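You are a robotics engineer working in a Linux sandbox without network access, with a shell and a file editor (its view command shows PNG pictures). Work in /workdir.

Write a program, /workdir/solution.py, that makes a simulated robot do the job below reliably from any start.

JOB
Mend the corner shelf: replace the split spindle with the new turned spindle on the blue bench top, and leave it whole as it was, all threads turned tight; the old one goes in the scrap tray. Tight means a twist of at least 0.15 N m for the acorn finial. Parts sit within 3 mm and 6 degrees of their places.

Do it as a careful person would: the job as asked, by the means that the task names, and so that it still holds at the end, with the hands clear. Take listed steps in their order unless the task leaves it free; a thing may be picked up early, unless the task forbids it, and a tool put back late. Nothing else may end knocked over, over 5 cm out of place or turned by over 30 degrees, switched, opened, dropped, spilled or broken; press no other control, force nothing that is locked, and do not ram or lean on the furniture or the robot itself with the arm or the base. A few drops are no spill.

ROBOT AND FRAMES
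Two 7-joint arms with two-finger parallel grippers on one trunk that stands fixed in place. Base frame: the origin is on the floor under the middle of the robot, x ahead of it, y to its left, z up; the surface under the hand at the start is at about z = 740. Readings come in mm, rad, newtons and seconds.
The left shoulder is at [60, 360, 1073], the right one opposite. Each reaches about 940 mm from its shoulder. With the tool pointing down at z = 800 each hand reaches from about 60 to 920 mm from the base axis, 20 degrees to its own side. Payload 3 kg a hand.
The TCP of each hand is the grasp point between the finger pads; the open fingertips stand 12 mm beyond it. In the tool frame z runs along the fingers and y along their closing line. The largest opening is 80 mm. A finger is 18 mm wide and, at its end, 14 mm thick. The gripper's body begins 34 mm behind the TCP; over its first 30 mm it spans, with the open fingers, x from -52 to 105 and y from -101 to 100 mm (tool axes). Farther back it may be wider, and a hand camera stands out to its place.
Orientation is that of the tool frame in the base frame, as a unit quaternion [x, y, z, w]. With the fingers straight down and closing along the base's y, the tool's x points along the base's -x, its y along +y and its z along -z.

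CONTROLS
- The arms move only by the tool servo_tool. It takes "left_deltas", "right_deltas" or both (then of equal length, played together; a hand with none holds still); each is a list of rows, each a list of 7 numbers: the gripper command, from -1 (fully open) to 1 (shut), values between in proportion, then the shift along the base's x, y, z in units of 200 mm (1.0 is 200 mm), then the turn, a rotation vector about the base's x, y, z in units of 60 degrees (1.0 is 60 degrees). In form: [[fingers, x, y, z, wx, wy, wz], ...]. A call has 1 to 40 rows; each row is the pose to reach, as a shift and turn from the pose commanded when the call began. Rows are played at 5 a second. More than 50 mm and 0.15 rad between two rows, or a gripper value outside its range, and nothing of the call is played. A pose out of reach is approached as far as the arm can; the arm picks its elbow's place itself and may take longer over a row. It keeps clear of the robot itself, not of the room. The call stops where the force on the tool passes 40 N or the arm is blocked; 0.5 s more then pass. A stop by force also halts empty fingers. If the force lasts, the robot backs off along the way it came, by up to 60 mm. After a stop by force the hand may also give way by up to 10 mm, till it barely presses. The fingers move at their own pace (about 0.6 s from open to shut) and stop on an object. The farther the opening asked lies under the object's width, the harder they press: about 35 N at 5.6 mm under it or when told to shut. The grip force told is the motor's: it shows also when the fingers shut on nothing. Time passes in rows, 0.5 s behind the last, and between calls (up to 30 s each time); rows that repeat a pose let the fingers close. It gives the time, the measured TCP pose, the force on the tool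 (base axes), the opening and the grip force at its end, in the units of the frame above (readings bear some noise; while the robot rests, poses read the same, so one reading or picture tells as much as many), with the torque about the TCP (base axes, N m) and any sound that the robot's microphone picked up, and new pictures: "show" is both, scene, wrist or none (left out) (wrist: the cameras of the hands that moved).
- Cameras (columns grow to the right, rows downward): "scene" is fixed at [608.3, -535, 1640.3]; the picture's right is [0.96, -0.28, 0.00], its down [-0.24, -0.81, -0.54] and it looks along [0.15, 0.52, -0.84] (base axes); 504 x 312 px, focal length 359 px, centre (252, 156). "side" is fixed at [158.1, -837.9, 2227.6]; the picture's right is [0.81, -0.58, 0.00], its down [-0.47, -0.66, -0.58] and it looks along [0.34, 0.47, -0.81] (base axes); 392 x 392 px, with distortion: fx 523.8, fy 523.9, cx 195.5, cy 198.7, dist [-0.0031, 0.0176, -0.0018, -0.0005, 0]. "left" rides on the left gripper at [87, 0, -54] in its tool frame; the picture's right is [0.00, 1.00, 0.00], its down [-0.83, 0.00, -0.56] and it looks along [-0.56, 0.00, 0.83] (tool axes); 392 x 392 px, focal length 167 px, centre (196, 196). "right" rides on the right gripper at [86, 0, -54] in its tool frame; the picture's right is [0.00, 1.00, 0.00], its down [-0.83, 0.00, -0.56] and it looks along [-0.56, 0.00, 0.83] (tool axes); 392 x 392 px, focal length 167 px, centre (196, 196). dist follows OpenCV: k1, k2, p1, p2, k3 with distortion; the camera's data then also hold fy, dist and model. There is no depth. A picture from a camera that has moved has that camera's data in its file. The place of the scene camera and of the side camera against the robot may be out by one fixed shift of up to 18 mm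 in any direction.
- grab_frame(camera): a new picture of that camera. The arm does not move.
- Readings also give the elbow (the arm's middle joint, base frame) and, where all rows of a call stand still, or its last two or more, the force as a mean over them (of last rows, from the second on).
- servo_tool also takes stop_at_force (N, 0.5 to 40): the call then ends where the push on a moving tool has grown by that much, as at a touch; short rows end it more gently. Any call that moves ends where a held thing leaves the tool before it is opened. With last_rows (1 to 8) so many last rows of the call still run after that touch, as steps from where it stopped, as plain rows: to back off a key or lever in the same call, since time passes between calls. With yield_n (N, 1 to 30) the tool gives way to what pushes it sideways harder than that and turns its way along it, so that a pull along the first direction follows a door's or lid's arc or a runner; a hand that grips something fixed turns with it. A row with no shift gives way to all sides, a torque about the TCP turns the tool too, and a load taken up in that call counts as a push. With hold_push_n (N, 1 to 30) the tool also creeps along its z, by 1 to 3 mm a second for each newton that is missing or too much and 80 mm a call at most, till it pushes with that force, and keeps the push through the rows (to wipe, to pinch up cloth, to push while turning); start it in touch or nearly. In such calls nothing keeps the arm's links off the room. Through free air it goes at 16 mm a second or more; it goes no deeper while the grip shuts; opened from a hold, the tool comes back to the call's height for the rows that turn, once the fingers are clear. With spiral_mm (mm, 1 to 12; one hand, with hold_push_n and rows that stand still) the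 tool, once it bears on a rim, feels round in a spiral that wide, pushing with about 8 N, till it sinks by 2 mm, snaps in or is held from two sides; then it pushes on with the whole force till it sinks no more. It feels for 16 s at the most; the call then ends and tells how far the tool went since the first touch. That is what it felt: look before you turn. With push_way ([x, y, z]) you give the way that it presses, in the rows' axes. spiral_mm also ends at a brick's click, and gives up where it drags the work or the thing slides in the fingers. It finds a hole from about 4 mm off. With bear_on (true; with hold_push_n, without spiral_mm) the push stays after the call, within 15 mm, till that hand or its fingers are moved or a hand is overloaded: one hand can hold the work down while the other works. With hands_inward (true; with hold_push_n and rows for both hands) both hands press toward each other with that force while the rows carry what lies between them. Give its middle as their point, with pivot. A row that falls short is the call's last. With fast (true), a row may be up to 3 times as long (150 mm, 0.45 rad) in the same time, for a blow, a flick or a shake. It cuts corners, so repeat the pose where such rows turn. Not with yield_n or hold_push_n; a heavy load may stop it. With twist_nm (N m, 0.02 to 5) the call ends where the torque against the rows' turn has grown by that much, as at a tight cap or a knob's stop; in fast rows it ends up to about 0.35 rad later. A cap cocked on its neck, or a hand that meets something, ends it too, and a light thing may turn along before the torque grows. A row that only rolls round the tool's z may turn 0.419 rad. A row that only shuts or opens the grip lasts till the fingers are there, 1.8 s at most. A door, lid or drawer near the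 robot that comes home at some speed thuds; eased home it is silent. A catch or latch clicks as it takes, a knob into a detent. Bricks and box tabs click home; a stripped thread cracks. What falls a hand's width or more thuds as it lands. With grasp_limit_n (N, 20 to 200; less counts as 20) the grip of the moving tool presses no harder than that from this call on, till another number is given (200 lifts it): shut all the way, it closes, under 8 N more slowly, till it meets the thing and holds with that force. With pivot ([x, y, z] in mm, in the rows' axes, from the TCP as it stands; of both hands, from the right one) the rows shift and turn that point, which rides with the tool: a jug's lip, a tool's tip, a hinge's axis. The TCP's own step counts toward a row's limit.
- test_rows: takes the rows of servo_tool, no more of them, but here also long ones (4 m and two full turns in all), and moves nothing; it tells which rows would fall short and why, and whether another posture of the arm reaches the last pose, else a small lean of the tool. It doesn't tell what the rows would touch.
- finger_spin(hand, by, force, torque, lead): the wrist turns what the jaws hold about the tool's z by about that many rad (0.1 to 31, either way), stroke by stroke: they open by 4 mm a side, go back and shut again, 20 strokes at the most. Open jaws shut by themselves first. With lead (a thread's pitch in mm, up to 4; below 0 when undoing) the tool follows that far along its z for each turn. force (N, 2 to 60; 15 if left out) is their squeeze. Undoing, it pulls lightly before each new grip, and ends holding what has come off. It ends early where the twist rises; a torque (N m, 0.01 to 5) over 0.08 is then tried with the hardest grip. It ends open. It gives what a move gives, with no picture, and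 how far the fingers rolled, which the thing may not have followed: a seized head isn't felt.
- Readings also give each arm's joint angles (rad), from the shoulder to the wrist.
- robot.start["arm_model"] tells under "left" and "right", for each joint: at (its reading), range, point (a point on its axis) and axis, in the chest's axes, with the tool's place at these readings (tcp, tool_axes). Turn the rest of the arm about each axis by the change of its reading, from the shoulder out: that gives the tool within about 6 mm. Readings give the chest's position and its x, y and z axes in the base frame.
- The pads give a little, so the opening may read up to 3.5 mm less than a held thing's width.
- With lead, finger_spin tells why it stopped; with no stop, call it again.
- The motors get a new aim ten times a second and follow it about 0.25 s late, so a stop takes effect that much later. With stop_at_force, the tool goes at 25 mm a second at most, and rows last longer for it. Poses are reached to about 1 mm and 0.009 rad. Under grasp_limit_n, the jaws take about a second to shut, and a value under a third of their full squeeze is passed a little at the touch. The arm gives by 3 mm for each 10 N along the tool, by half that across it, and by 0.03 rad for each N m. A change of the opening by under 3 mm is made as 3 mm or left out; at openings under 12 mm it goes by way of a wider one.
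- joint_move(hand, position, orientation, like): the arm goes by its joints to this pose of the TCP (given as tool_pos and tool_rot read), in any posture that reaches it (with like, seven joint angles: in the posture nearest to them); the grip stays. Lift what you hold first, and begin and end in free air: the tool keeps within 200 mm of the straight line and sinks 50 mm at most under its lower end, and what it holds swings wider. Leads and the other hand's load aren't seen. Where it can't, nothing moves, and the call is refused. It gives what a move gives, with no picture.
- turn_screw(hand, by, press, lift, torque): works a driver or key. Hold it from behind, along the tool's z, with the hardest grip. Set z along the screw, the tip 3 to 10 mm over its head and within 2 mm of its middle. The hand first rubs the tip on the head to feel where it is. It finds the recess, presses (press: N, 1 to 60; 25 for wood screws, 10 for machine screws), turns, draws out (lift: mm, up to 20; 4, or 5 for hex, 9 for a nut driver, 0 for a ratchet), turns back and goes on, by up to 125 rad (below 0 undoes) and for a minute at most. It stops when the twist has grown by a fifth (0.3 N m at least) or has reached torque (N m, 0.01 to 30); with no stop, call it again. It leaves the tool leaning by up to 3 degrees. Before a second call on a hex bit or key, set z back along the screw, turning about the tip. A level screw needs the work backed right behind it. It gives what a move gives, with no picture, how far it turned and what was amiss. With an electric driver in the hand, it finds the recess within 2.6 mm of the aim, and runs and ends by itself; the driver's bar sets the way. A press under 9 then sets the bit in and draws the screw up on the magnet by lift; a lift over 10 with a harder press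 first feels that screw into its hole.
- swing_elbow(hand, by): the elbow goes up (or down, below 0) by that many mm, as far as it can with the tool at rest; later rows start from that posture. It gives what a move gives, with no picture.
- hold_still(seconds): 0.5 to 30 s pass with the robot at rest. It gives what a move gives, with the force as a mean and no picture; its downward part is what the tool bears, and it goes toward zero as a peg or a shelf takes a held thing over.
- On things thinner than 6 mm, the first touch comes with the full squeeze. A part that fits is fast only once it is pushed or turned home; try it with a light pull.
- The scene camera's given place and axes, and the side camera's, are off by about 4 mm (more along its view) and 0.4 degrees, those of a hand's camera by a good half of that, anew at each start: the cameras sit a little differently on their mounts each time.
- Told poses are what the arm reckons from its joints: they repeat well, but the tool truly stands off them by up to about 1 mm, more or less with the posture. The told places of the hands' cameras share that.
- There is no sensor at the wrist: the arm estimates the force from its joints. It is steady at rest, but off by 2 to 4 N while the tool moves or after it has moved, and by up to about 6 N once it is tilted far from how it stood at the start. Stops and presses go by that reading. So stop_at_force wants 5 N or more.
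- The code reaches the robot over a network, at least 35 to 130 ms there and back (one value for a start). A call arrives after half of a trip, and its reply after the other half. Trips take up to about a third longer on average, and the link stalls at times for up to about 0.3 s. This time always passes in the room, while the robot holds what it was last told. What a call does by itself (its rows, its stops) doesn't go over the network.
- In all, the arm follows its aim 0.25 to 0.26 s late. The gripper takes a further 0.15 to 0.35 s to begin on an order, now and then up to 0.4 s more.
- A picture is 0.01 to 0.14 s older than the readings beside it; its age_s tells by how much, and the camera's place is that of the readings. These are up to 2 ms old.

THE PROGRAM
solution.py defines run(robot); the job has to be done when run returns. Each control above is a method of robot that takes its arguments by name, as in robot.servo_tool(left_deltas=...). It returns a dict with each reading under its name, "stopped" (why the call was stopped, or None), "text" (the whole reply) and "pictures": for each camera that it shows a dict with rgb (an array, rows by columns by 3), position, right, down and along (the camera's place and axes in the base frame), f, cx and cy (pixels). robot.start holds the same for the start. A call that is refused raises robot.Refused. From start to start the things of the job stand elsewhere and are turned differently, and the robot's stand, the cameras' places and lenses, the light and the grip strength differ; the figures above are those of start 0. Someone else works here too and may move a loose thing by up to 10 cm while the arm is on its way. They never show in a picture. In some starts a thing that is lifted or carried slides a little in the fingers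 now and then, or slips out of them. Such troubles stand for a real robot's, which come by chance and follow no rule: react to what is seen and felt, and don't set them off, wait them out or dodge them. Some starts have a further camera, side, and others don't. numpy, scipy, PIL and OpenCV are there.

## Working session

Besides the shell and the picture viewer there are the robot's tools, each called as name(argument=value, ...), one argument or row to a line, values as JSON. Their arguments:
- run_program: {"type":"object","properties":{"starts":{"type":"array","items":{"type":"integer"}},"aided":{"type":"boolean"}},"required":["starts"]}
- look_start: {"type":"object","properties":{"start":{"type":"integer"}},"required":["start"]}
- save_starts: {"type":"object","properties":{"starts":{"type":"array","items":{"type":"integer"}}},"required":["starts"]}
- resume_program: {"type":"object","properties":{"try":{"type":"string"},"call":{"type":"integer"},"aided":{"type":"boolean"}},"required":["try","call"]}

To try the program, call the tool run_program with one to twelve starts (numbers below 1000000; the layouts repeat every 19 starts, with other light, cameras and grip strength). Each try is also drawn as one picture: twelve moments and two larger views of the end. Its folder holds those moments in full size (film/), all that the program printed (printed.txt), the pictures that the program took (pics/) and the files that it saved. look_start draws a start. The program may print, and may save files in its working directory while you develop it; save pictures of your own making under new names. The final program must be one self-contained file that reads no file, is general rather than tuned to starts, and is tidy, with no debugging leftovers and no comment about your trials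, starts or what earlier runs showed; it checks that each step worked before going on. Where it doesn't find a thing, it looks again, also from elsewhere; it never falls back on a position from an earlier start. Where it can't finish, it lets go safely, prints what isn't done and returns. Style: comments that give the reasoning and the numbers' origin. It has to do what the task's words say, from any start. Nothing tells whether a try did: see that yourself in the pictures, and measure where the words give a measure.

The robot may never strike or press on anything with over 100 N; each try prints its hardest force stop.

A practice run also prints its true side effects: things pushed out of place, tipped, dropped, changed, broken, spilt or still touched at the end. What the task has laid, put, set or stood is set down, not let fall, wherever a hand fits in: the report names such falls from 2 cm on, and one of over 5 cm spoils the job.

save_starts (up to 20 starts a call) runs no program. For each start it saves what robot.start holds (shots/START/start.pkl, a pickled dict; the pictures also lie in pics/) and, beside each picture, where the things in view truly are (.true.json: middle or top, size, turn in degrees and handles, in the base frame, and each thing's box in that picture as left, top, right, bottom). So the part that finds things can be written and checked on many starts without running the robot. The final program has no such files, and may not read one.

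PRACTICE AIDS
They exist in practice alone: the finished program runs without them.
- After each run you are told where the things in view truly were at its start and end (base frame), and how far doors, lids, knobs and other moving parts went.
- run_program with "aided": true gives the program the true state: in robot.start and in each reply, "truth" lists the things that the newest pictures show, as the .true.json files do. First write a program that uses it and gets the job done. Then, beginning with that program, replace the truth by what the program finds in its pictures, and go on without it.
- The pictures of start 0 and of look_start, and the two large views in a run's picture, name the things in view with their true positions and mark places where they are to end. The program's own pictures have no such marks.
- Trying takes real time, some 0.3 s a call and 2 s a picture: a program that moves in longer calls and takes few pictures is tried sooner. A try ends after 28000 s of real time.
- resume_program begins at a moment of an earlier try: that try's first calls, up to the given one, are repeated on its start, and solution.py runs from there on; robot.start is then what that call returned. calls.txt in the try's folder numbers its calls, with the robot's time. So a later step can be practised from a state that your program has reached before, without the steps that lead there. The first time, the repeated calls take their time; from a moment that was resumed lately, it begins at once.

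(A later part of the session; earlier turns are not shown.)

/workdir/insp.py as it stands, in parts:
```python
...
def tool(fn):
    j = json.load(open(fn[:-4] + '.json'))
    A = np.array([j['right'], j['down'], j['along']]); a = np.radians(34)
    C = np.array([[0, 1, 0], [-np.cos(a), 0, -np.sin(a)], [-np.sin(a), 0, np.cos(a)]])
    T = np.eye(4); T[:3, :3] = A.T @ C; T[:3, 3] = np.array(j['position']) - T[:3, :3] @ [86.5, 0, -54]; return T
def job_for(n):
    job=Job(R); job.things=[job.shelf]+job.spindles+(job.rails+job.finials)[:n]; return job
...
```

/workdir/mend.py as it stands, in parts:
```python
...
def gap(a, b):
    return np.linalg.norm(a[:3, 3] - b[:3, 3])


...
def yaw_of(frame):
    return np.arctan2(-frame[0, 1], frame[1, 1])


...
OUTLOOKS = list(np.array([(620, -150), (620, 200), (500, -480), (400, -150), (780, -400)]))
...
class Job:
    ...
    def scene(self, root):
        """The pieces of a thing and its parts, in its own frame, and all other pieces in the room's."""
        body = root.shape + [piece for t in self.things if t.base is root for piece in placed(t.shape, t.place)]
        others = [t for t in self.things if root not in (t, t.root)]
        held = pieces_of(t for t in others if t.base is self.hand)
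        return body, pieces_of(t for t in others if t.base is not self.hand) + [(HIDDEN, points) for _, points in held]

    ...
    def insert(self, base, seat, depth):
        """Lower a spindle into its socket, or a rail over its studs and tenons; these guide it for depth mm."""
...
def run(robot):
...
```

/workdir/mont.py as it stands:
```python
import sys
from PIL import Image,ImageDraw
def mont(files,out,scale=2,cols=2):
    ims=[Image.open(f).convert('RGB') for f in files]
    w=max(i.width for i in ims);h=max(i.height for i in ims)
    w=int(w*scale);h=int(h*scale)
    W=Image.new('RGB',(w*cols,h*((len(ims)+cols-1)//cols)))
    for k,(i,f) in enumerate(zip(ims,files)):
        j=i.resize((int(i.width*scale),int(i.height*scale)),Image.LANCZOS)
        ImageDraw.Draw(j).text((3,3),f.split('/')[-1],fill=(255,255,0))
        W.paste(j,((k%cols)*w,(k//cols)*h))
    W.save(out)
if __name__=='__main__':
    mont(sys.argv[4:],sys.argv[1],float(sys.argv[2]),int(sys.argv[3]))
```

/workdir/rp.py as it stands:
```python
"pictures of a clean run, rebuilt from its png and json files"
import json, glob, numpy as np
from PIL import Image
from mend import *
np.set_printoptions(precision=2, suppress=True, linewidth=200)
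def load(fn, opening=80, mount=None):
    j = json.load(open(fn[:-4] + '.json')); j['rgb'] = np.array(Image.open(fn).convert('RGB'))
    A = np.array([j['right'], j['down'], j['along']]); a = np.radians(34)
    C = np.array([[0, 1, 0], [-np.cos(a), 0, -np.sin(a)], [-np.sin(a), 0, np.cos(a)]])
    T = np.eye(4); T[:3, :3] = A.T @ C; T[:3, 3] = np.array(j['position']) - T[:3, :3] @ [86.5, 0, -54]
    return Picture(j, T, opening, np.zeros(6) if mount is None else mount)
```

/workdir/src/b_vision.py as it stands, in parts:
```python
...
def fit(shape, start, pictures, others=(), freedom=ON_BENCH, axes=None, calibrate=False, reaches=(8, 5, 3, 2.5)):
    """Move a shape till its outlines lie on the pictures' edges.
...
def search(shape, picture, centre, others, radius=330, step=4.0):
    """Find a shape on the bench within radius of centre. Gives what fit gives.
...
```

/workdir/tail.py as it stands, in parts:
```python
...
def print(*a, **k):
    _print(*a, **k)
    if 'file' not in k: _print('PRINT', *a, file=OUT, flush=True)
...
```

run_program(
  starts=[608,612,613,614,615,616,617,618,700,701,702,703],
)

```text
start 608: the program ran to its end; ended at 1008 s after 462 calls; force stops 0; side effects: none; picture: runs/064_start608/film.png
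truly, at the start (base frame, mm): galleried corner shelf middle [727.0, -126.0, 793.0], turned 96.0 degrees; turned spindle middle [834.0, -166.0, 790.0], turned 96.0 degrees; turned spindle middle [715.0, -360.0, 789.0], turned -90.0 degrees; turned spindle middle [823.0, -68.0, 790.0], turned 96.0 degrees; turned spindle middle [790.0, -221.0, 790.0], turned 96.0 degrees; turned spindle middle [741.0, -226.0, 790.0], turned 96.0 degrees; turned spindle middle [692.0, -231.0, 790.0], turned 96.0 degrees; lower gallery rail middle [828.0, -115.0, 829.0], turned 96.0 degrees; upper gallery rail middle [739.0, -226.0, 829.0], turned -174.0 degrees; acorn finial middle [839.0, -215.0, 857.0], turned 96.0 degrees; acorn finial middle [818.0, -19.0, 857.0], turned 96.0 degrees; acorn finial middle [643.0, -236.0, 857.0], turned 96.0 degrees; split spindle middle [828.0, -117.0, 790.0], turned 96.0 degrees; scrap tray top [715.0, 230.0, 744.0], turned -90.0 degrees; scrap tray middle [715.0, 230.0, 757.0], turned -90.0 degrees
truly, at the end (base frame, mm): galleried corner shelf middle [728.0, -120.0, 793.0], turned 95.0 degrees; turned spindle middle [833.0, -163.0, 790.0], turned 95.0 degrees; turned spindle middle [829.0, -114.0, 790.0], turned -110.0 degrees; turned spindle middle [825.0, -65.0, 790.0], turned 95.0 degrees; turned spindle middle [788.0, -216.0, 790.0], turned 94.0 degrees; turned spindle middle [739.0, -220.0, 790.0], turned 94.0 degrees; turned spindle middle [690.0, -224.0, 790.0], turned 94.0 degrees; lower gallery rail middle [829.0, -112.0, 829.0], turned 95.0 degrees; upper gallery rail middle [737.0, -220.0, 829.0], turned -176.0 degrees; acorn finial middle [837.0, -212.0, 857.0], turned 87.0 degrees; acorn finial middle [821.0, -16.0, 857.0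], turned 55.0 degrees; acorn finial middle [641.0, -228.0, 857.0], turned 17.0 degrees; split spindle middle [706.0, 240.0, 751.0], turned -58.0 degrees; scrap tray top [716.0, 230.0, 744.0], turned -90.0 degrees
The shelf is mended.

start 612: the program ran to its end; ended at 995 s after 441 calls; force stops 0; side effects: none; picture: runs/064_start612/film.png
truly, at the start (base frame, mm): galleried corner shelf middle [654.0, -129.0, 793.0], turned 105.0 degrees; turned spindle middle [765.0, -153.0, 790.0], turned 105.0 degrees; turned spindle middle [665.0, -310.0, 789.0], turned -90.0 degrees; turned spindle middle [740.0, -58.0, 790.0], turned 105.0 degrees; turned spindle middle [731.0, -214.0, 790.0], turned 105.0 degrees; turned spindle middle [683.0, -226.0, 790.0], turned 105.0 degrees; turned spindle middle [635.0, -239.0, 790.0], turned 105.0 degrees; lower gallery rail middle [752.0, -104.0, 829.0], turned 105.0 degrees; upper gallery rail middle [681.0, -227.0, 829.0], turned -165.0 degrees; acorn finial middle [778.0, -201.0, 857.0], turned 105.0 degrees; acorn finial middle [727.0, -11.0, 857.0], turned 105.0 degrees; acorn finial middle [588.0, -252.0, 857.0], turned 105.0 degrees; split spindle middle [753.0, -106.0, 790.0], turned 105.0 degrees; scrap tray top [665.0, 280.0, 744.0], turned -90.0 degrees; scrap tray middle [665.0, 280.0, 757.0], turned -90.0 degrees
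truly, at the end (base frame, mm): galleried corner shelf middle [652.0, -127.0, 793.0], turned 103.0 degrees; turned spindle middle [762.0, -153.0, 790.0], turned 104.0 degrees; turned spindle middle [750.0, -105.0, 790.0], turned -100.0 degrees; turned spindle middle [739.0, -57.0, 790.0], turned 104.0 degrees; turned spindle middle [725.0, -213.0, 790.0], turned 103.0 degrees; turned spindle middle [678.0, -224.0, 790.0], turned 103.0 degrees; turned spindle middle [630.0, -236.0, 790.0], turned 103.0 degrees; lower gallery rail middle [750.0, -103.0, 829.0], turned 104.0 degrees; upper gallery rail middle [676.0, -225.0, 829.0], turned -167.0 degrees; acorn finial middle [773.0, -201.0, 857.0], turned -114.0 degrees; acorn finial middle [728.0, -10.0, 857.0], turned 73.0 degrees; acorn finial middle [582.0, -247.0, 857.0], turned 13.0 degrees; split spindle middle [660.0, 278.0, 752.0], turned 120.0 degrees; scrap tray top [666.0, 280.0, 744.0], turned -90.0 degrees
The shelf is mended.

start 613: the program ran to its end; ended at 1030 s after 458 calls; force stops 0; side effects: none; picture: runs/064_start613/film.png
truly, at the start (base frame, mm): galleried corner shelf middle [618.0, -114.0, 793.0], turned 162.0 degrees; turned spindle middle [699.0, -34.0, 790.0], turned 162.0 degrees; turned spindle middle [615.0, -360.0, 789.0], turned -90.0 degrees; turned spindle middle [605.0, -4.0, 790.0], turned 162.0 degrees; turned spindle middle [731.0, -96.0, 790.0], turned 162.0 degrees; turned spindle middle [715.0, -143.0, 790.0], turned 162.0 degrees; turned spindle middle [700.0, -190.0, 790.0], turned 162.0 degrees; lower gallery rail middle [650.0, -18.0, 829.0], turned 162.0 degrees; upper gallery rail middle [715.0, -145.0, 829.0], turned -108.0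 degrees; acorn finial middle [746.0, -49.0, 857.0], turned 162.0 degrees; acorn finial middle [558.0, 11.0, 857.0], turned 162.0 degrees; acorn finial middle [685.0, -237.0, 857.0], turned 162.0 degrees; split spindle middle [652.0, -19.0, 790.0], turned 162.0 degrees; scrap tray top [615.0, 230.0, 744.0], turned -90.0 degrees; scrap tray middle [615.0, 230.0, 757.0], turned -90.0 degrees; shelf leaflet middle [889.0, -193.0, 873.0], turned -89.0 degrees
truly, at the end (base frame, mm): galleried corner shelf middle [614.0, -124.0, 793.0], turned 161.0 degrees; turned spindle middle [695.0, -45.0, 790.0], turned 161.0 degrees; turned spindle middle [649.0, -29.0, 790.0], turned -71.0 degrees; turned spindle middle [602.0, -13.0, 790.0], turned 162.0 degrees; turned spindle middle [726.0, -107.0, 790.0], turned 161.0 degrees; turned spindle middle [710.0, -153.0, 790.0], turned 161.0 degrees; turned spindle middle [695.0, -200.0, 790.0], turned 161.0 degrees; lower gallery rail middle [646.0, -28.0, 829.0], turned 162.0 degrees; upper gallery rail middle [710.0, -156.0, 829.0], turned -109.0 degrees; acorn finial middle [742.0, -60.0, 857.0], turned -93.0 degrees; acorn finial middle [556.0, 3.0, 857.0], turned 128.0 degrees; acorn finial middle [679.0, -247.0, 857.0], turned -172.0 degrees; split spindle middle [610.0, 233.0, 752.0], turned -99.0 degrees; scrap tray top [616.0, 231.0, 744.0], turned -90.0 degrees
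The shelf is mended.

start 614: the program ran to its end; ended at 1082 s after 486 calls; force stops 0; side effects: none; picture: runs/064_start614/film.png
truly, at the start (base frame, mm): galleried corner shelf middle [632.0, -158.0, 793.0], turned -176.0 degrees; turned spindle middle [676.0, -54.0, 790.0], turned -176.0 degrees; turned spindle middle [615.0, -310.0, 789.0], turned -90.0 degrees; turned spindle middle [578.0, -61.0, 790.0], turned -176.0 degrees; turned spindle middle [729.0, -100.0, 790.0], turned -176.0 degrees; turned spindle middle [732.0, -149.0, 790.0], turned -176.0 degrees; turned spindle middle [736.0, -198.0, 790.0], turned -176.0 degrees; lower gallery rail middle [625.0, -57.0, 829.0], turned -176.0 degrees; upper gallery rail middle [732.0, -151.0, 829.0], turned -86.0 degrees; acorn finial middle [725.0, -50.0, 857.0], turned -176.0 degrees; acorn finial middle [529.0, -64.0, 857.0], turned -176.0 degrees; acorn finial middle [739.0, -247.0, 857.0], turned -176.0 degrees; split spindle middle [627.0, -57.0, 790.0], turned -176.0 degrees; scrap tray top [630.0, 94.0, 744.0], turned -151.0 degrees; scrap tray middle [630.0, 94.0, 757.0], turned -151.0 degrees
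truly, at the end (base frame, mm): galleried corner shelf middle [630.0, -157.0, 793.0], turned -178.0 degrees; turned spindle middle [677.0, -54.0, 790.0], turned -177.0 degrees; turned spindle middle [628.0, -56.0, 790.0], turned -62.0 degrees; turned spindle middle [579.0, -58.0, 790.0], turned -176.0 degrees; turned spindle middle [728.0, -101.0, 790.0], turned -179.0 degrees; turned spindle middle [730.0, -150.0, 790.0], turned -179.0 degrees; turned spindle middle [733.0, -199.0, 790.0], turned -178.0 degrees; lower gallery rail middle [626.0, -56.0, 829.0], turned -177.0 degrees; upper gallery rail middle [731.0, -152.0, 829.0], turned -87.0 degrees; acorn finial middle [726.0, -52.0, 857.0], turned -77.0 degrees; acorn finial middle [530.0, -60.0, 857.0], turned 154.0 degrees; acorn finial middle [735.0, -249.0, 857.0], turned -140.0 degrees; split spindle middle [627.0, 103.0, 752.0], turned -141.0 degrees; scrap tray top [630.0, 95.0, 744.0], turned -151.0 degrees
The shelf is mended.

start 615: the program ran to its end; ended at 1002 s after 451 calls; force stops 0; side effects: none; picture: runs/064_start615/film.png
truly, at the start (base frame, mm): galleried corner shelf middle [471.0, 4.0, 793.0], turned 104.0 degrees; turned spindle middle [582.0, -21.0, 790.0], turned 104.0 degrees; turned spindle middle [615.0, -260.0, 789.0], turned -90.0 degrees; turned spindle middle [558.0, 74.0, 790.0], turned 104.0 degrees; turned spindle middle [546.0, -81.0, 790.0], turned 104.0 degrees; turned spindle middle [499.0, -93.0, 790.0], turned 104.0 degrees; turned spindle middle [451.0, -106.0, 790.0], turned 104.0 degrees; lower gallery rail middle [569.0, 28.0, 829.0], turned 104.0 degrees; upper gallery rail middle [497.0, -94.0, 829.0], turned -166.0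 degrees; acorn finial middle [594.0, -69.0, 857.0], turned 104.0 degrees; acorn finial middle [546.0, 122.0, 857.0], turned 104.0 degrees; acorn finial middle [403.0, -118.0, 857.0], turned 104.0 degrees; split spindle middle [570.0, 26.0, 790.0], turned 104.0 degrees; scrap tray top [761.0, 138.0, 744.0], turned -93.0 degrees; scrap tray middle [761.0, 138.0, 757.0], turned -93.0 degrees
truly, at the end (base frame, mm): galleried corner shelf middle [468.0, 4.0, 793.0], turned 103.0 degrees; turned spindle middle [578.0, -23.0, 790.0], turned 104.0 degrees; turned spindle middle [566.0, 25.0, 790.0], turned -99.0 degrees; turned spindle middle [555.0, 73.0, 790.0], turned 102.0 degrees; turned spindle middle [541.0, -82.0, 790.0], turned 104.0 degrees; turned spindle middle [494.0, -94.0, 790.0], turned 103.0 degrees; turned spindle middle [446.0, -105.0, 790.0], turned 103.0 degrees; lower gallery rail middle [566.0, 27.0, 829.0], turned 104.0 degrees; upper gallery rail middle [492.0, -94.0, 829.0], turned -167.0 degrees; acorn finial middle [590.0, -71.0, 857.0], turned -138.0 degrees; acorn finial middle [544.0, 121.0, 857.0], turned 68.0 degrees; acorn finial middle [398.0, -117.0, 857.0], turned 174.0 degrees; split spindle middle [755.0, 138.0, 752.0], turned -81.0 degrees; scrap tray top [761.0, 139.0, 744.0], turned -93.0 degrees
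The shelf is mended.

start 616: the program ran to its end; ended at 1514 s after 720 calls; force stops 0; side effects: none; picture: runs/064_start616/film.png
truly, at the start (base frame, mm): galleried corner shelf middle [499.0, -57.0, 793.0], turned 142.0 degrees; turned spindle middle [602.0, -10.0, 790.0], turned 142.0 degrees; turned spindle middle [615.0, -310.0, 789.0], turned -90.0 degrees; turned spindle middle [525.0, 51.0, 790.0], turned 142.0 degrees; turned spindle middle [610.0, -79.0, 790.0], turned 142.0 degrees; turned spindle middle [580.0, -118.0, 790.0], turned 142.0 degrees; turned spindle middle [549.0, -156.0, 790.0], turned 142.0 degrees; lower gallery rail middle [562.0, 22.0, 829.0], turned 142.0 degrees; upper gallery rail middle [579.0, -119.0, 829.0], turned -128.0 degrees; acorn finial middle [641.0, -40.0, 857.0], turned 142.0 degrees; acorn finial middle [486.0, 82.0, 857.0], turned 142.0 degrees; acorn finial middle [519.0, -195.0, 857.0], turned 142.0 degrees; split spindle middle [563.0, 21.0, 790.0], turned 142.0 degrees; scrap tray top [615.0, 280.0, 744.0], turned -90.0 degrees; scrap tray middle [615.0, 280.0, 757.0], turned -90.0 degrees; shelf leaflet middle [925.0, -129.0, 873.0], turned -94.0 degrees
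truly, at the end (base frame, mm): galleried corner shelf middle [495.0, -60.0, 793.0], turned 142.0 degrees; turned spindle middle [598.0, -13.0, 790.0], turned 142.0 degrees; turned spindle middle [559.0, 18.0, 790.0], turned -61.0 degrees; turned spindle middle [521.0, 48.0, 790.0], turned 143.0 degrees; turned spindle middle [606.0, -82.0, 790.0], turned 141.0 degrees; turned spindle middle [576.0, -121.0, 790.0], turned 141.0 degrees; turned spindle middle [545.0, -159.0, 790.0], turned 141.0 degrees; lower gallery rail middle [558.0, 19.0, 829.0], turned 142.0 degrees; upper gallery rail middle [574.0, -122.0, 829.0], turned -128.0 degrees; acorn finial middle [637.0, -43.0, 857.0], turned -165.0 degrees; acorn finial middle [482.0, 79.0, 857.0], turned -77.0 degrees; acorn finial middle [514.0, -198.0, 857.0], turned 150.0 degrees; split spindle middle [610.0, 279.0, 752.0], turned 110.0 degrees; scrap tray top [615.0, 281.0, 744.0], turned -90.0 degrees
Trying to fit the upper rail: the upper rail slipped out of the fingers
Trying to fit the upper rail: the upper rail can't be made out
Trying to fit the third finial: the third finial slipped out of the fingers
Trying to fit the third finial: the right hand can't get to [474. 110. 921.]
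The shelf is mended.

start 617: the program ran to its end; ended at 238 s after 177 calls; force stops 0; side effects: none; picture: runs/064_start617/film.png
truly, at the start (base frame, mm): galleried corner shelf middle [564.0, -148.0, 793.0], turned 112.0 degrees; turned spindle middle [677.0, -157.0, 790.0], turned 112.0 degrees; turned spindle middle [615.0, -360.0, 789.0], turned -90.0 degrees; turned spindle middle [640.0, -66.0, 790.0], turned 112.0 degrees; turned spindle middle [651.0, -221.0, 790.0], turned 112.0 degrees; turned spindle middle [605.0, -240.0, 790.0], turned 112.0 degrees; turned spindle middle [560.0, -259.0, 790.0], turned 112.0 degrees; lower gallery rail middle [658.0, -109.0, 829.0], turned 112.0 degrees; upper gallery rail middle [603.0, -241.0, 829.0], turned -158.0 degrees; acorn finial middle [696.0, -202.0, 857.0], turned 112.0 degrees; acorn finial middle [621.0, -20.0, 857.0], turned 112.0 degrees; acorn finial middle [514.0, -278.0, 857.0], turned 112.0 degrees; split spindle middle [659.0, -111.0, 790.0], turned 112.0 degrees; scrap tray top [615.0, 230.0, 744.0], turned -90.0 degrees; scrap tray middle [615.0, 230.0, 757.0], turned -90.0 degrees
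truly, at the end (base frame, mm): galleried corner shelf middle [564.0, -148.0, 793.0], turned 112.0 degrees; turned spindle middle [677.0, -157.0, 790.0], turned 112.0 degrees; turned spindle middle [615.0, -360.0, 789.0], turned -90.0 degrees; turned spindle middle [640.0, -66.0, 790.0], turned 112.0 degrees; turned spindle middle [651.0, -221.0, 790.0], turned 112.0 degrees; turned spindle middle [605.0, -240.0, 790.0], turned 112.0 degrees; turned spindle middle [560.0, -259.0, 790.0], turned 112.0 degrees; lower gallery rail middle [658.0, -109.0, 829.0], turned 112.0 degrees; upper gallery rail middle [603.0, -241.0, 829.0], turned -158.0 degrees; acorn finial middle [696.0, -202.0, 857.0], turned 112.0 degrees; acorn finial middle [621.0, -20.0, 857.0], turned 112.0 degrees; acorn finial middle [514.0, -278.0, 857.0], turned 112.0 degrees; split spindle middle [659.0, -111.0, 790.0], turned 112.0 degrees; scrap tray top [615.0, 230.0, 744.0], turned -90.0 degrees
Trying to tell which spindle is split: the shelf can't be made out
Trying to tell which spindle is split: the shelf can't be made out
Trying to tell which spindle is split: the shelf can't be made out
Trying to tell which spindle is split: the shelf can't be made out
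Trying to tell which spindle is split: the shelf can't be made out
Trying to tell which spindle is split: the shelf can't be made out
Not done: tell which spindle is split; put the split spindle in the tray; fit the new spindle

start 618: the program ran to its end; ended at 993 s after 449 calls; force stops 0; side effects: none; picture: runs/064_start618/film.png
truly, at the start (base frame, mm): galleried corner shelf middle [506.0, -24.0, 793.0], turned -147.0 degrees; turned spindle middle [494.0, 89.0, 790.0], turned -147.0 degrees; turned spindle middle [665.0, -310.0, 789.0], turned -90.0 degrees; turned spindle middle [412.0, 35.0, 790.0], turned -147.0 degrees; turned spindle middle [563.0, 74.0, 790.0], turned -147.0 degrees; turned spindle middle [590.0, 33.0, 790.0], turned -147.0 degrees; turned spindle middle [617.0, -8.0, 790.0], turned -147.0 degrees; lower gallery rail middle [451.0, 61.0, 829.0], turned -147.0 degrees; upper gallery rail middle [591.0, 31.0, 829.0], turned -57.0 degrees; acorn finial middle [536.0, 116.0, 857.0], turned -147.0 degrees; acorn finial middle [371.0, 8.0, 857.0], turned -147.0 degrees; acorn finial middle [643.0, -49.0, 857.0], turned -147.0 degrees; split spindle middle [453.0, 62.0, 790.0], turned -147.0 degrees; scrap tray top [809.0, 50.0, 744.0], turned 36.0 degrees
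truly, at the end (base frame, mm): galleried corner shelf middle [499.0, -29.0, 793.0], turned -147.0 degrees; turned spindle middle [488.0, 84.0, 790.0], turned -147.0 degrees; turned spindle middle [447.0, 58.0, 790.0], turned -91.0 degrees; turned spindle middle [405.0, 31.0, 790.0], turned -146.0 degrees; turned spindle middle [556.0, 69.0, 790.0], turned -149.0 degrees; turned spindle middle [583.0, 28.0, 790.0], turned -149.0 degrees; turned spindle middle [609.0, -13.0, 790.0], turned -148.0 degrees; lower gallery rail middle [445.0, 56.0, 829.0], turned -147.0 degrees; upper gallery rail middle [584.0, 26.0, 829.0], turned -58.0 degrees; acorn finial middle [530.0, 111.0, 857.0], turned -38.0 degrees; acorn finial middle [364.0, 5.0, 857.0], turned 138.0 degrees; acorn finial middle [636.0, -55.0, 857.0], turned -151.0 degrees; split spindle middle [797.0, 43.0, 752.0], turned -60.0 degrees; scrap tray top [809.0, 51.0, 744.0], turned 36.0 degrees
The shelf is mended.

start 700: the program ran to its end; ended at 1087 s after 503 calls; force stops 0; side effects: none; picture: runs/064_start700/film.png
truly, at the start (base frame, mm): galleried corner shelf middle [467.0, -102.0, 793.0], turned 98.0 degrees; turned spindle middle [574.0, -138.0, 790.0], turned 98.0 degrees; turned spindle middle [615.0, -260.0, 789.0], turned -90.0 degrees; turned spindle middle [560.0, -41.0, 790.0], turned 98.0 degrees; turned spindle middle [533.0, -194.0, 790.0], turned 98.0 degrees; turned spindle middle [484.0, -201.0, 790.0], turned 98.0 degrees; turned spindle middle [435.0, -208.0, 790.0], turned 98.0 degrees; lower gallery rail middle [567.0, -88.0, 829.0], turned 98.0 degrees; upper gallery rail middle [482.0, -202.0, 829.0], turned -172.0 degrees; acorn finial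 middle [582.0, -187.0, 857.0], turned 98.0 degrees; acorn finial middle [553.0, 8.0, 857.0], turned 98.0 degrees; acorn finial middle [387.0, -216.0, 857.0], turned 98.0 degrees; split spindle middle [567.0, -89.0, 790.0], turned 98.0 degrees; scrap tray top [562.0, 165.0, 744.0], turned 99.0 degrees; scrap tray middle [562.0, 165.0, 757.0], turned 99.0 degrees; shelf leaflet middle [888.0, 16.0, 873.0], turned -89.0 degrees
truly, at the end (base frame, mm): galleried corner shelf middle [465.0, -100.0, 793.0], turned 97.0 degrees; turned spindle middle [572.0, -140.0, 790.0], turned 98.0 degrees; turned spindle middle [565.0, -91.0, 790.0], turned -71.0 degrees; turned spindle middle [560.0, -42.0, 790.0], turned 98.0 degrees; turned spindle middle [528.0, -195.0, 790.0], turned 97.0 degrees; turned spindle middle [480.0, -201.0, 790.0], turned 97.0 degrees; turned spindle middle [431.0, -207.0, 790.0], turned 96.0 degrees; lower gallery rail middle [566.0, -89.0, 829.0], turned 97.0 degrees; upper gallery rail middle [478.0, -200.0, 829.0], turned -173.0 degrees; acorn finial middle [578.0, -189.0, 857.0], turned 104.0 degrees; acorn finial middle [554.0, 7.0, 857.0], turned 25.0 degrees; acorn finial middle [382.0, -212.0, 857.0], turned -109.0 degrees; split spindle middle [553.0, 170.0, 752.0], turned -99.0 degrees; scrap tray top [561.0, 166.0, 744.0], turned 99.0 degrees
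Trying to take off the upper rail: the upper rail slipped out of the fingers
Trying to fit the lower rail: the lower rail slipped out of the fingers
The shelf is mended.

start 701: the program ran to its end; ended at 1031 s after 463 calls; force stops 0; side effects: none; picture: runs/064_start701/film.png
truly, at the start (base frame, mm): galleried corner shelf middle [443.0, -137.0, 793.0], turned 87.0 degrees; turned spindle middle [541.0, -194.0, 790.0], turned 87.0 degrees; turned spindle middle [615.0, -360.0, 789.0], turned -90.0 degrees; turned spindle middle [546.0, -96.0, 790.0], turned 87.0 degrees; turned spindle middle [490.0, -241.0, 790.0], turned 87.0 degrees; turned spindle middle [440.0, -238.0, 790.0], turned 87.0 degrees; turned spindle middle [391.0, -236.0, 790.0], turned 87.0 degrees; lower gallery rail middle [544.0, -143.0, 829.0], turned 87.0 degrees; upper gallery rail middle [438.0, -238.0, 829.0], turned 177.0 degrees; acorn finial middle [539.0, -244.0, 857.0], turned 87.0 degrees; acorn finial middle [549.0, -47.0, 857.0], turned 87.0 degrees; acorn finial middle [342.0, -233.0, 857.0], turned 87.0 degrees; split spindle middle [544.0, -145.0, 790.0], turned 87.0 degrees; scrap tray top [648.0, 118.0, 744.0], turned 83.0 degrees; scrap tray middle [648.0, 118.0, 757.0], turned 83.0 degrees
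truly, at the end (base frame, mm): galleried corner shelf middle [439.0, -138.0, 793.0], turned 85.0 degrees; turned spindle middle [535.0, -198.0, 790.0], turned 85.0 degrees; turned spindle middle [540.0, -149.0, 790.0], turned -72.0 degrees; turned spindle middle [543.0, -100.0, 790.0], turned 86.0 degrees; turned spindle middle [482.0, -244.0, 790.0], turned 85.0 degrees; turned spindle middle [433.0, -239.0, 790.0], turned 85.0 degrees; turned spindle middle [384.0, -235.0, 790.0], turned 85.0 degrees; lower gallery rail middle [539.0, -147.0, 829.0], turned 85.0 degrees; upper gallery rail middle [432.0, -239.0, 829.0], turned 175.0 degrees; acorn finial middle [531.0, -248.0, 857.0], turned -166.0 degrees; acorn finial middle [548.0, -51.0, 857.0], turned 60.0 degrees; acorn finial middle [335.0, -231.0, 857.0], turned -120.0 degrees; split spindle middle [643.0, 124.0, 752.0], turned 60.0 degrees; scrap tray top [649.0, 118.0, 744.0], turned 83.0 degrees
The shelf is mended.

start 702: the program ran to its end; ended at 1044 s after 455 calls; force stops 0; side effects: none; picture: runs/064_start702/film.png
truly, at the start (base frame, mm): galleried corner shelf middle [572.0, -107.0, 793.0], turned 107.0 degrees; turned spindle middle [684.0, -126.0, 790.0], turned 107.0 degrees; turned spindle middle [715.0, -360.0, 789.0], turned -90.0 degrees; turned spindle middle [655.0, -32.0, 790.0], turned 107.0 degrees; turned spindle middle [652.0, -188.0, 790.0], turned 107.0 degrees; turned spindle middle [605.0, -203.0, 790.0], turned 107.0 degrees; turned spindle middle [558.0, -217.0, 790.0], turned 107.0 degrees; lower gallery rail middle [669.0, -77.0, 829.0], turned 107.0 degrees; upper gallery rail middle [603.0, -203.0, 829.0], turned -163.0 degrees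; acorn finial middle [699.0, -173.0, 857.0], turned 107.0 degrees; acorn finial middle [640.0, 15.0, 857.0], turned 107.0 degrees; acorn finial middle [511.0, -232.0, 857.0], turned 107.0 degrees; split spindle middle [670.0, -79.0, 790.0], turned 107.0 degrees; scrap tray top [715.0, 230.0, 744.0], turned -90.0 degrees; scrap tray middle [715.0, 230.0, 757.0], turned -90.0 degrees
truly, at the end (base frame, mm): galleried corner shelf middle [566.0, -104.0, 793.0], turned 106.0 degrees; turned spindle middle [677.0, -126.0, 790.0], turned 107.0 degrees; turned spindle middle [664.0, -78.0, 790.0], turned -100.0 degrees; turned spindle middle [650.0, -31.0, 790.0], turned 105.0 degrees; turned spindle middle [644.0, -186.0, 790.0], turned 106.0 degrees; turned spindle middle [596.0, -200.0, 790.0], turned 106.0 degrees; turned spindle middle [549.0, -214.0, 790.0], turned 106.0 degrees; lower gallery rail middle [663.0, -76.0, 829.0], turned 106.0 degrees; upper gallery rail middle [594.0, -201.0, 829.0], turned -164.0 degrees; acorn finial middle [691.0, -173.0, 857.0], turned -114.0 degrees; acorn finial middle [637.0, 16.0, 857.0], turned -134.0 degrees; acorn finial middle [502.0, -227.0, 857.0], turned 150.0 degrees; split spindle middle [710.0, 227.0, 752.0], turned -60.0 degrees; scrap tray top [716.0, 231.0, 744.0], turned -90.0 degrees
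The shelf is mended.

start 703: the program ran to its end; ended at 1012 s after 473 calls; force stops 0; side effects: none; picture: runs/064_start703/film.png
truly, at the start (base frame, mm): galleried corner shelf middle [727.0, -126.0, 793.0], turned 96.0 degrees; turned spindle middle [833.0, -167.0, 790.0], turned 96.0 degrees; turned spindle middle [715.0, -360.0, 789.0], turned -90.0 degrees; turned spindle middle [823.0, -69.0, 790.0], turned 96.0 degrees; turned spindle middle [790.0, -221.0, 790.0], turned 96.0 degrees; turned spindle middle [741.0, -226.0, 790.0], turned 96.0 degrees; turned spindle middle [692.0, -231.0, 790.0], turned 96.0 degrees; lower gallery rail middle [828.0, -116.0, 829.0], turned 96.0 degrees; upper gallery rail middle [739.0, -226.0, 829.0], turned -174.0 degrees; acorn finial middle [839.0, -216.0, 857.0], turned 96.0 degrees; acorn finial middle [818.0, -20.0, 857.0], turned 96.0 degrees; acorn finial middle [643.0, -237.0, 857.0], turned 96.0 degrees; split spindle middle [828.0, -118.0, 790.0], turned 96.0 degrees; scrap tray top [715.0, 230.0, 744.0], turned -90.0 degrees; scrap tray middle [715.0, 230.0, 757.0], turned -90.0 degrees
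truly, at the end (base frame, mm): galleried corner shelf middle [721.0, -126.0, 793.0], turned 95.0 degrees; turned spindle middle [826.0, -169.0, 790.0], turned 96.0 degrees; turned spindle middle [822.0, -120.0, 790.0], turned -110.0 degrees; turned spindle middle [818.0, -71.0, 790.0], turned 95.0 degrees; turned spindle middle [781.0, -222.0, 790.0], turned 95.0 degrees; turned spindle middle [732.0, -226.0, 790.0], turned 94.0 degrees; turned spindle middle [683.0, -231.0, 790.0], turned 94.0 degrees; lower gallery rail middle [821.0, -117.0, 829.0], turned 95.0 degrees; upper gallery rail middle [730.0, -227.0, 829.0], turned -175.0 degrees; acorn finial middle [830.0, -218.0, 857.0], turned -143.0 degrees; acorn finial middle [814.0, -22.0, 857.0], turned 88.0 degrees; acorn finial middle [634.0, -235.0, 857.0], turned 12.0 degrees; split spindle middle [708.0, 227.0, 752.0], turned -60.0 degrees; scrap tray top [715.0, 230.0, 744.0], turned -90.0 degrees
The shelf is mended.
```

```bash
cd /workdir; P=runs/064_start617/pics; L=$(ls $P | grep right.png | head -16); echo $L; python mont.py pics/m1.png 1 4 $(for f in $L; do echo $P/$f; done); python - <<'E'
from insp import *
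for f in sorted(glob.glob('runs/064_start617/pics/*_right.png'))[:22]:
    T=tool(f); print(f[-13:], T[:3,3], round(np.degrees(yaw_of(T))))
E
```

```text
000_right.png 004_right.png 005_right.png 008_right.png 011_right.png 013_right.png 015_right.png 018_right.png 021_right.png 023_right.png 026_right.png 029_right.png 032_right.png 034_right.png 038_right.png 040_right.png
000_right.png [ 446.18 -308.79 1129.18] 0
004_right.png [ 469.24 -206.2  1140.19] 20
005_right.png [ 469.16 -206.54 1140.09] 20
008_right.png [ 505.89  111.04 1140.32] 46
011_right.png [ 469.81 -207.16 1139.99] 21
013_right.png [ 452.98 -375.27 1140.13] -2
015_right.png [ 403.82 -432.08 1140.2 ] -12
018_right.png [ 632.24 -227.52  900.18] 22
021_right.png [ 449.46 -205.14 1140.17] 22
023_right.png [ 632.22 -228.83  900.85] 22
026_right.png [ 628.73 -229.42  884.26] 22
029_right.png [ 446.2  -206.8  1140.11] 22
032_right.png [ 630.76 -228.67  901.17] 22
034_right.png [ 628.76 -229.27  883.95] 22
038_right.png [ 446.33 -206.46 1140.27] 21
040_right.png [ 630.95 -227.79  900.21] 22
043_right.png [ 629.05 -229.85  884.5 ] 21
046_right.png [ 445.89 -206.76 1140.35] 21
049_right.png [ 630.66 -227.3   899.99] 22
051_right.png [ 628.85 -229.41  900.83] 22
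053_right.png [ 446.22 -206.18 1139.62] 22
056_right.png [ 631.01 -228.06  900.01] 22
```

View /workdir/pics/m1.png

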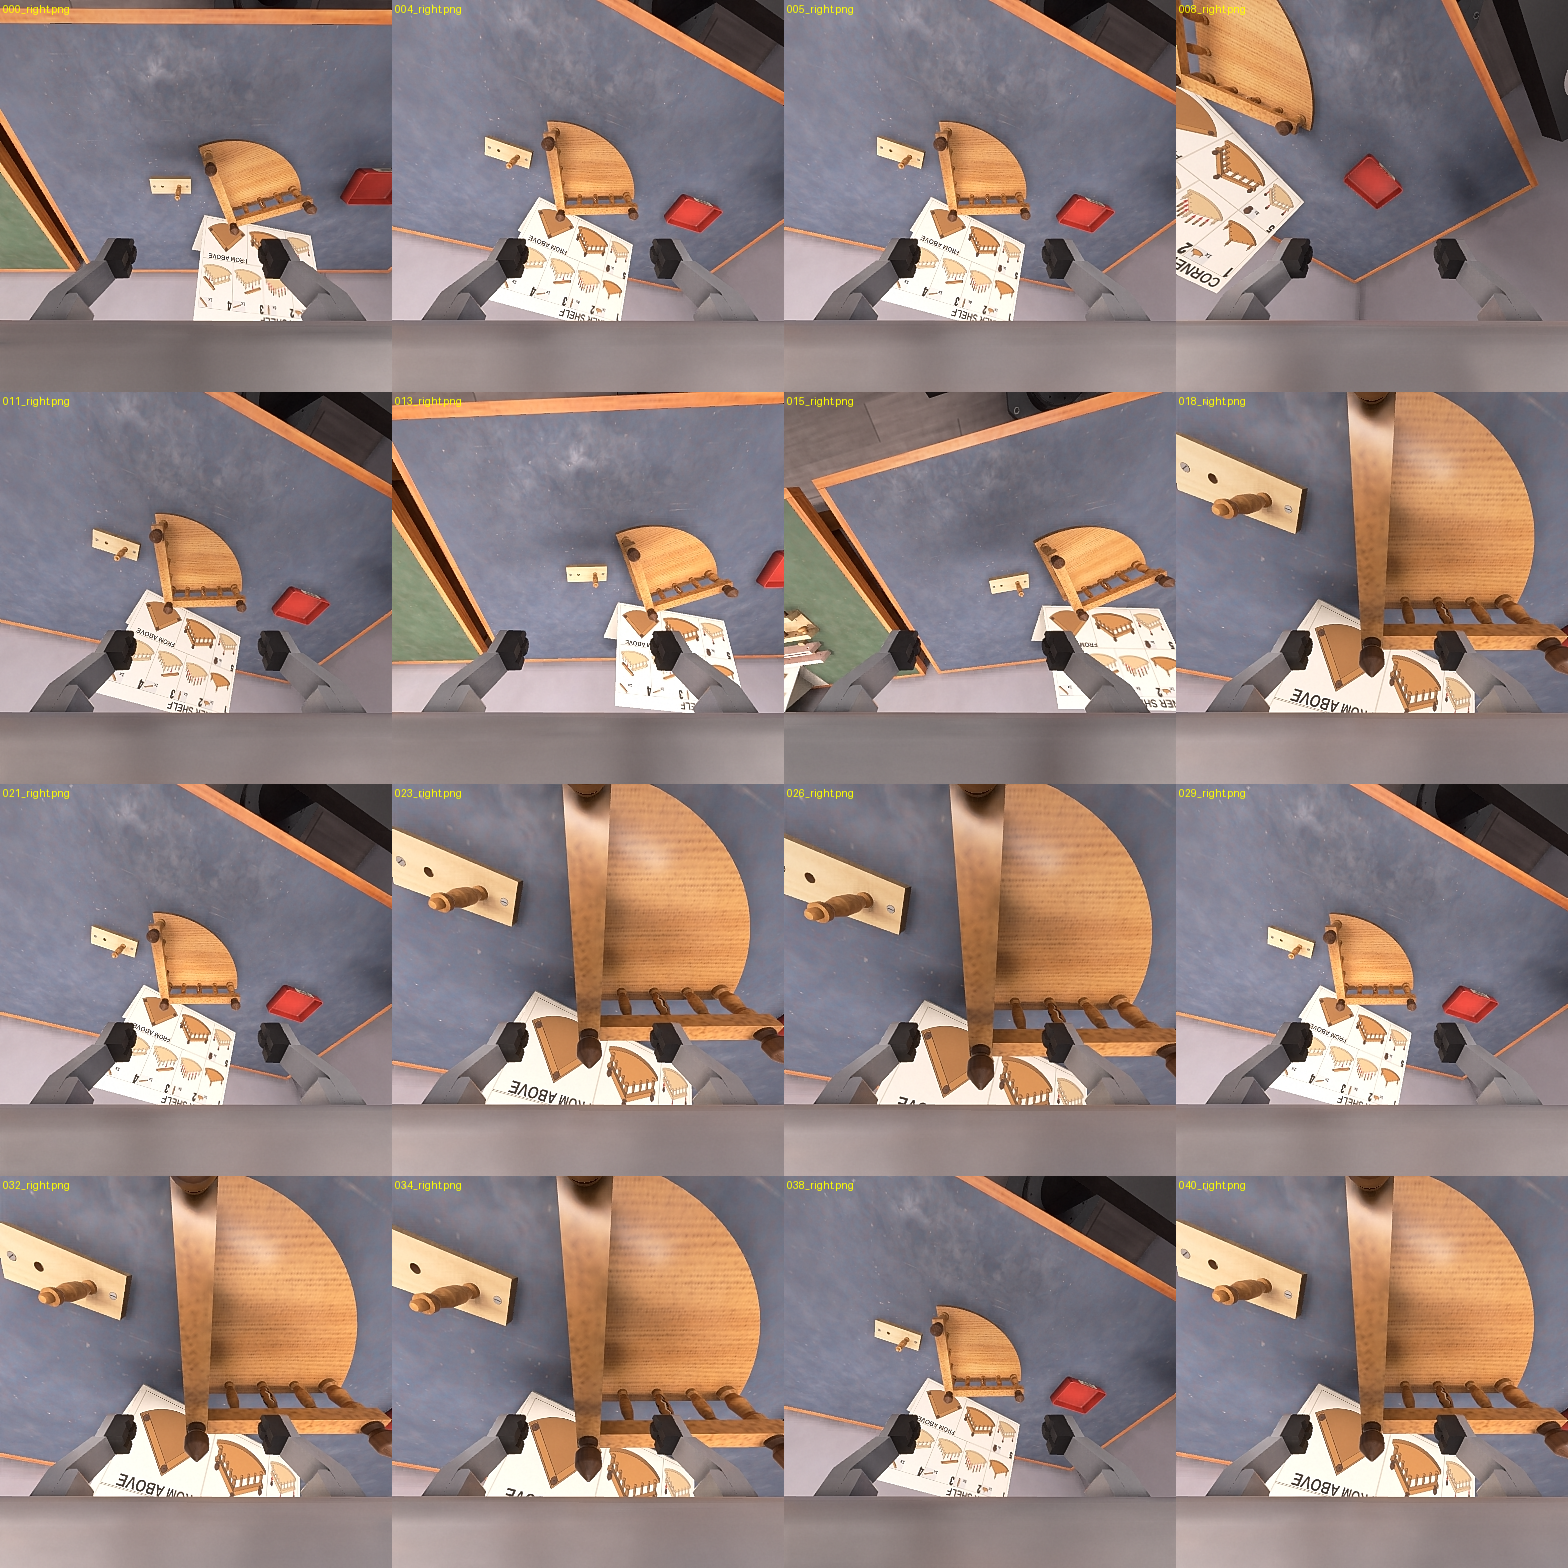

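```bash
cd /workdir; cat > /tmp/pre.py <<'E'
import sys; sys.path.insert(0,'/workdir')
from insp import *
def one(run):
    fs=sorted(glob.glob(run+'/pics/*_right.png'),key=lambda f:int(os.path.basename(f).split('_')[0]))[1:16]; Ts=[tool(f) for f in fs]
    k=next(i for i,T in enumerate(Ts) if T[2,3]<950)
    if not ('617' in run or Ts[k+1][2,3]<890 or Ts[k+1][2,3]>1000): return None
    job=job_for(5); body=job.scene(job.shelf)[0]
    S,m=search(body,load(fs[0]),OUTLOOKS[0],[])
    out=[run[5:],round(m,2)]
    for f,T in list(zip(fs,Ts))[k:k+(4 if '617' in run else 2)]:
        if T[2,3]>950: continue
        W,a=fit(body,S,[load(f)]); p=load(f); V,b=fit(body,S,[p],calibrate=True)
        out+=['|',round(a,2),round(b,2),p.mount[:3].round(1),round(gap(V,W),1)]
    return out
runs=[r for p in ('052','053','058','063','064') for r in sorted(glob.glob(f'runs/{p}_*'))]
with Pool(2) as p:
    for o in p.map(one,runs):
        if o: print(*o)
E
OMP_NUM_THREADS=1 python /tmp/pre.py
```

```text
052_start401 0.84 | 0.92 0.94 [-0.1  0.4 -1.2] 0.4 | 0.91 0.94 [-0.1  0.3 -1.2] 0.1
052_start404 0.92 | 0.96 0.96 [-0.3  0.2 -0.5] 0.5 | 0.96 0.96 [-0.3  0.2 -0.5] 0.4
052_start408 0.83 | 0.7 0.92 [ 0.2 -1.   2.4] 1.2
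052_start410 0.87 | 0.7 0.92 [-0.1  0.1 -0.9] 0.7 | 0.8 0.91 [-0.  -0.1 -0.6] 0.6
053_start123457 0.87 | 0.68 0.9 [ 0.   0.8 -2.5] 1.5 | 0.67 0.87 [ 0.   0.8 -2.5] 1.9
053_start413 0.83 | 0.71 0.91 [-0.  -0.1  1.6] 0.8 | 0.66 0.88 [-0.  -0.3  1.8] 1.7
053_start414 0.93 | 0.83 0.95 [-0.3  0.3 -1.1] 0.4 | 0.84 0.98 [-0.3  0.2 -1. ] 0.1
053_start416 0.96 | 0.9 0.94 [ 0.1  0.4 -0.5] 1.2 | 0.93 0.92 [ 0.1  0.3 -0.4] 0.9
053_start418 0.85 | 0.9 0.99 [-0.  -0.5  0.9] 0.5 | 0.87 0.98 [-0.  -0.5  1.1] 0.3
053_start777001 0.88 | 0.65 0.94 [ 0.1 -0.5  2.5] 3.1
053_start900016 0.89 | 0.86 0.95 [-0.1 -0.4  1.3] 1.0 | 0.79 0.96 [-0.1 -0.5  1.4] 1.1
058_start503 0.77 | 0.52 0.94 [ 0.  -1.1  4.1] 4.4
058_start508 0.78 | 0.45 0.87 [-0.1  0.6 -3.7] 4.4
058_start509 0.87 | 0.94 0.95 [ 0.  -0.1  0.7] 0.3 | 0.87 0.98 [-0.  -0.1  0.8] 0.6
063_start600 0.75 | 0.53 0.91 [-0.  -1.   4.2] 5.5
063_start603 0.83 | 0.59 0.9 [ 0.1 -0.9  3.6] 3.1 | 0.56 0.89 [ 0.1 -0.9  3.6] 2.8
063_start604 0.84 | 0.94 0.95 [ 0.1 -0.1  0.3] 0.8 | 0.96 0.97 [ 0.1 -0.3  0.7] 0.5
063_start606 0.92 | 0.56 0.94 [ 0.  -0.8  2.6] 4.3 | 0.46 0.93 [ 0.  -0.8  2.6] 0.8
063_start608 0.87 | 0.58 0.92 [-0.1 -1.3  5.1] 2.7
063_start610 0.78 | 0.79 0.95 [-0.2 -0.5  1.7] 1.7 | 0.83 0.94 [-0.2 -0.5  1.3] 1.0
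064_start608 0.86 | 0.58 0.94 [-0.1 -1.3  4.9] 2.3
064_start613 0.81 | 0.93 0.94 [ 0.1 -0.2  0.7] 0.1 | 0.92 0.95 [ 0.1 -0.2  0.8] 0.2
```

```bash
cd /workdir; sed -i "s/for p in ('052','053','058','063','064')/for p in ('064',)/" /tmp/pre.py; ls -d runs/064*; OMP_NUM_THREADS=1 python -u /tmp/pre.py 2>&1 | tail
```

```text
runs/064_start608
runs/064_start612
runs/064_start613
runs/064_start614
runs/064_start615
runs/064_start616
runs/064_start617
runs/064_start618
runs/064_start700
runs/064_start701
runs/064_start702
runs/064_start703
064_start608 0.86 | 0.58 0.94 [-0.1 -1.3  4.9] 2.3
064_start613 0.81 | 0.93 0.94 [ 0.1 -0.2  0.7] 0.1 | 0.92 0.95 [ 0.1 -0.2  0.8] 0.2
064_start617 0.79 | 0.5 0.93 [ 0.  -1.5  5.4] 3.7 | 0.5 0.91 [-0.  -1.5  5.5] 3.7 | 0.43 0.93 [-0.  -1.4  5.5] 4.7
064_start701 0.97 | 0.69 0.94 [ 0.2  0.9 -3. ] 2.0 | 0.65 0.92 [ 0.2  0.9 -2.9] 2.0
```

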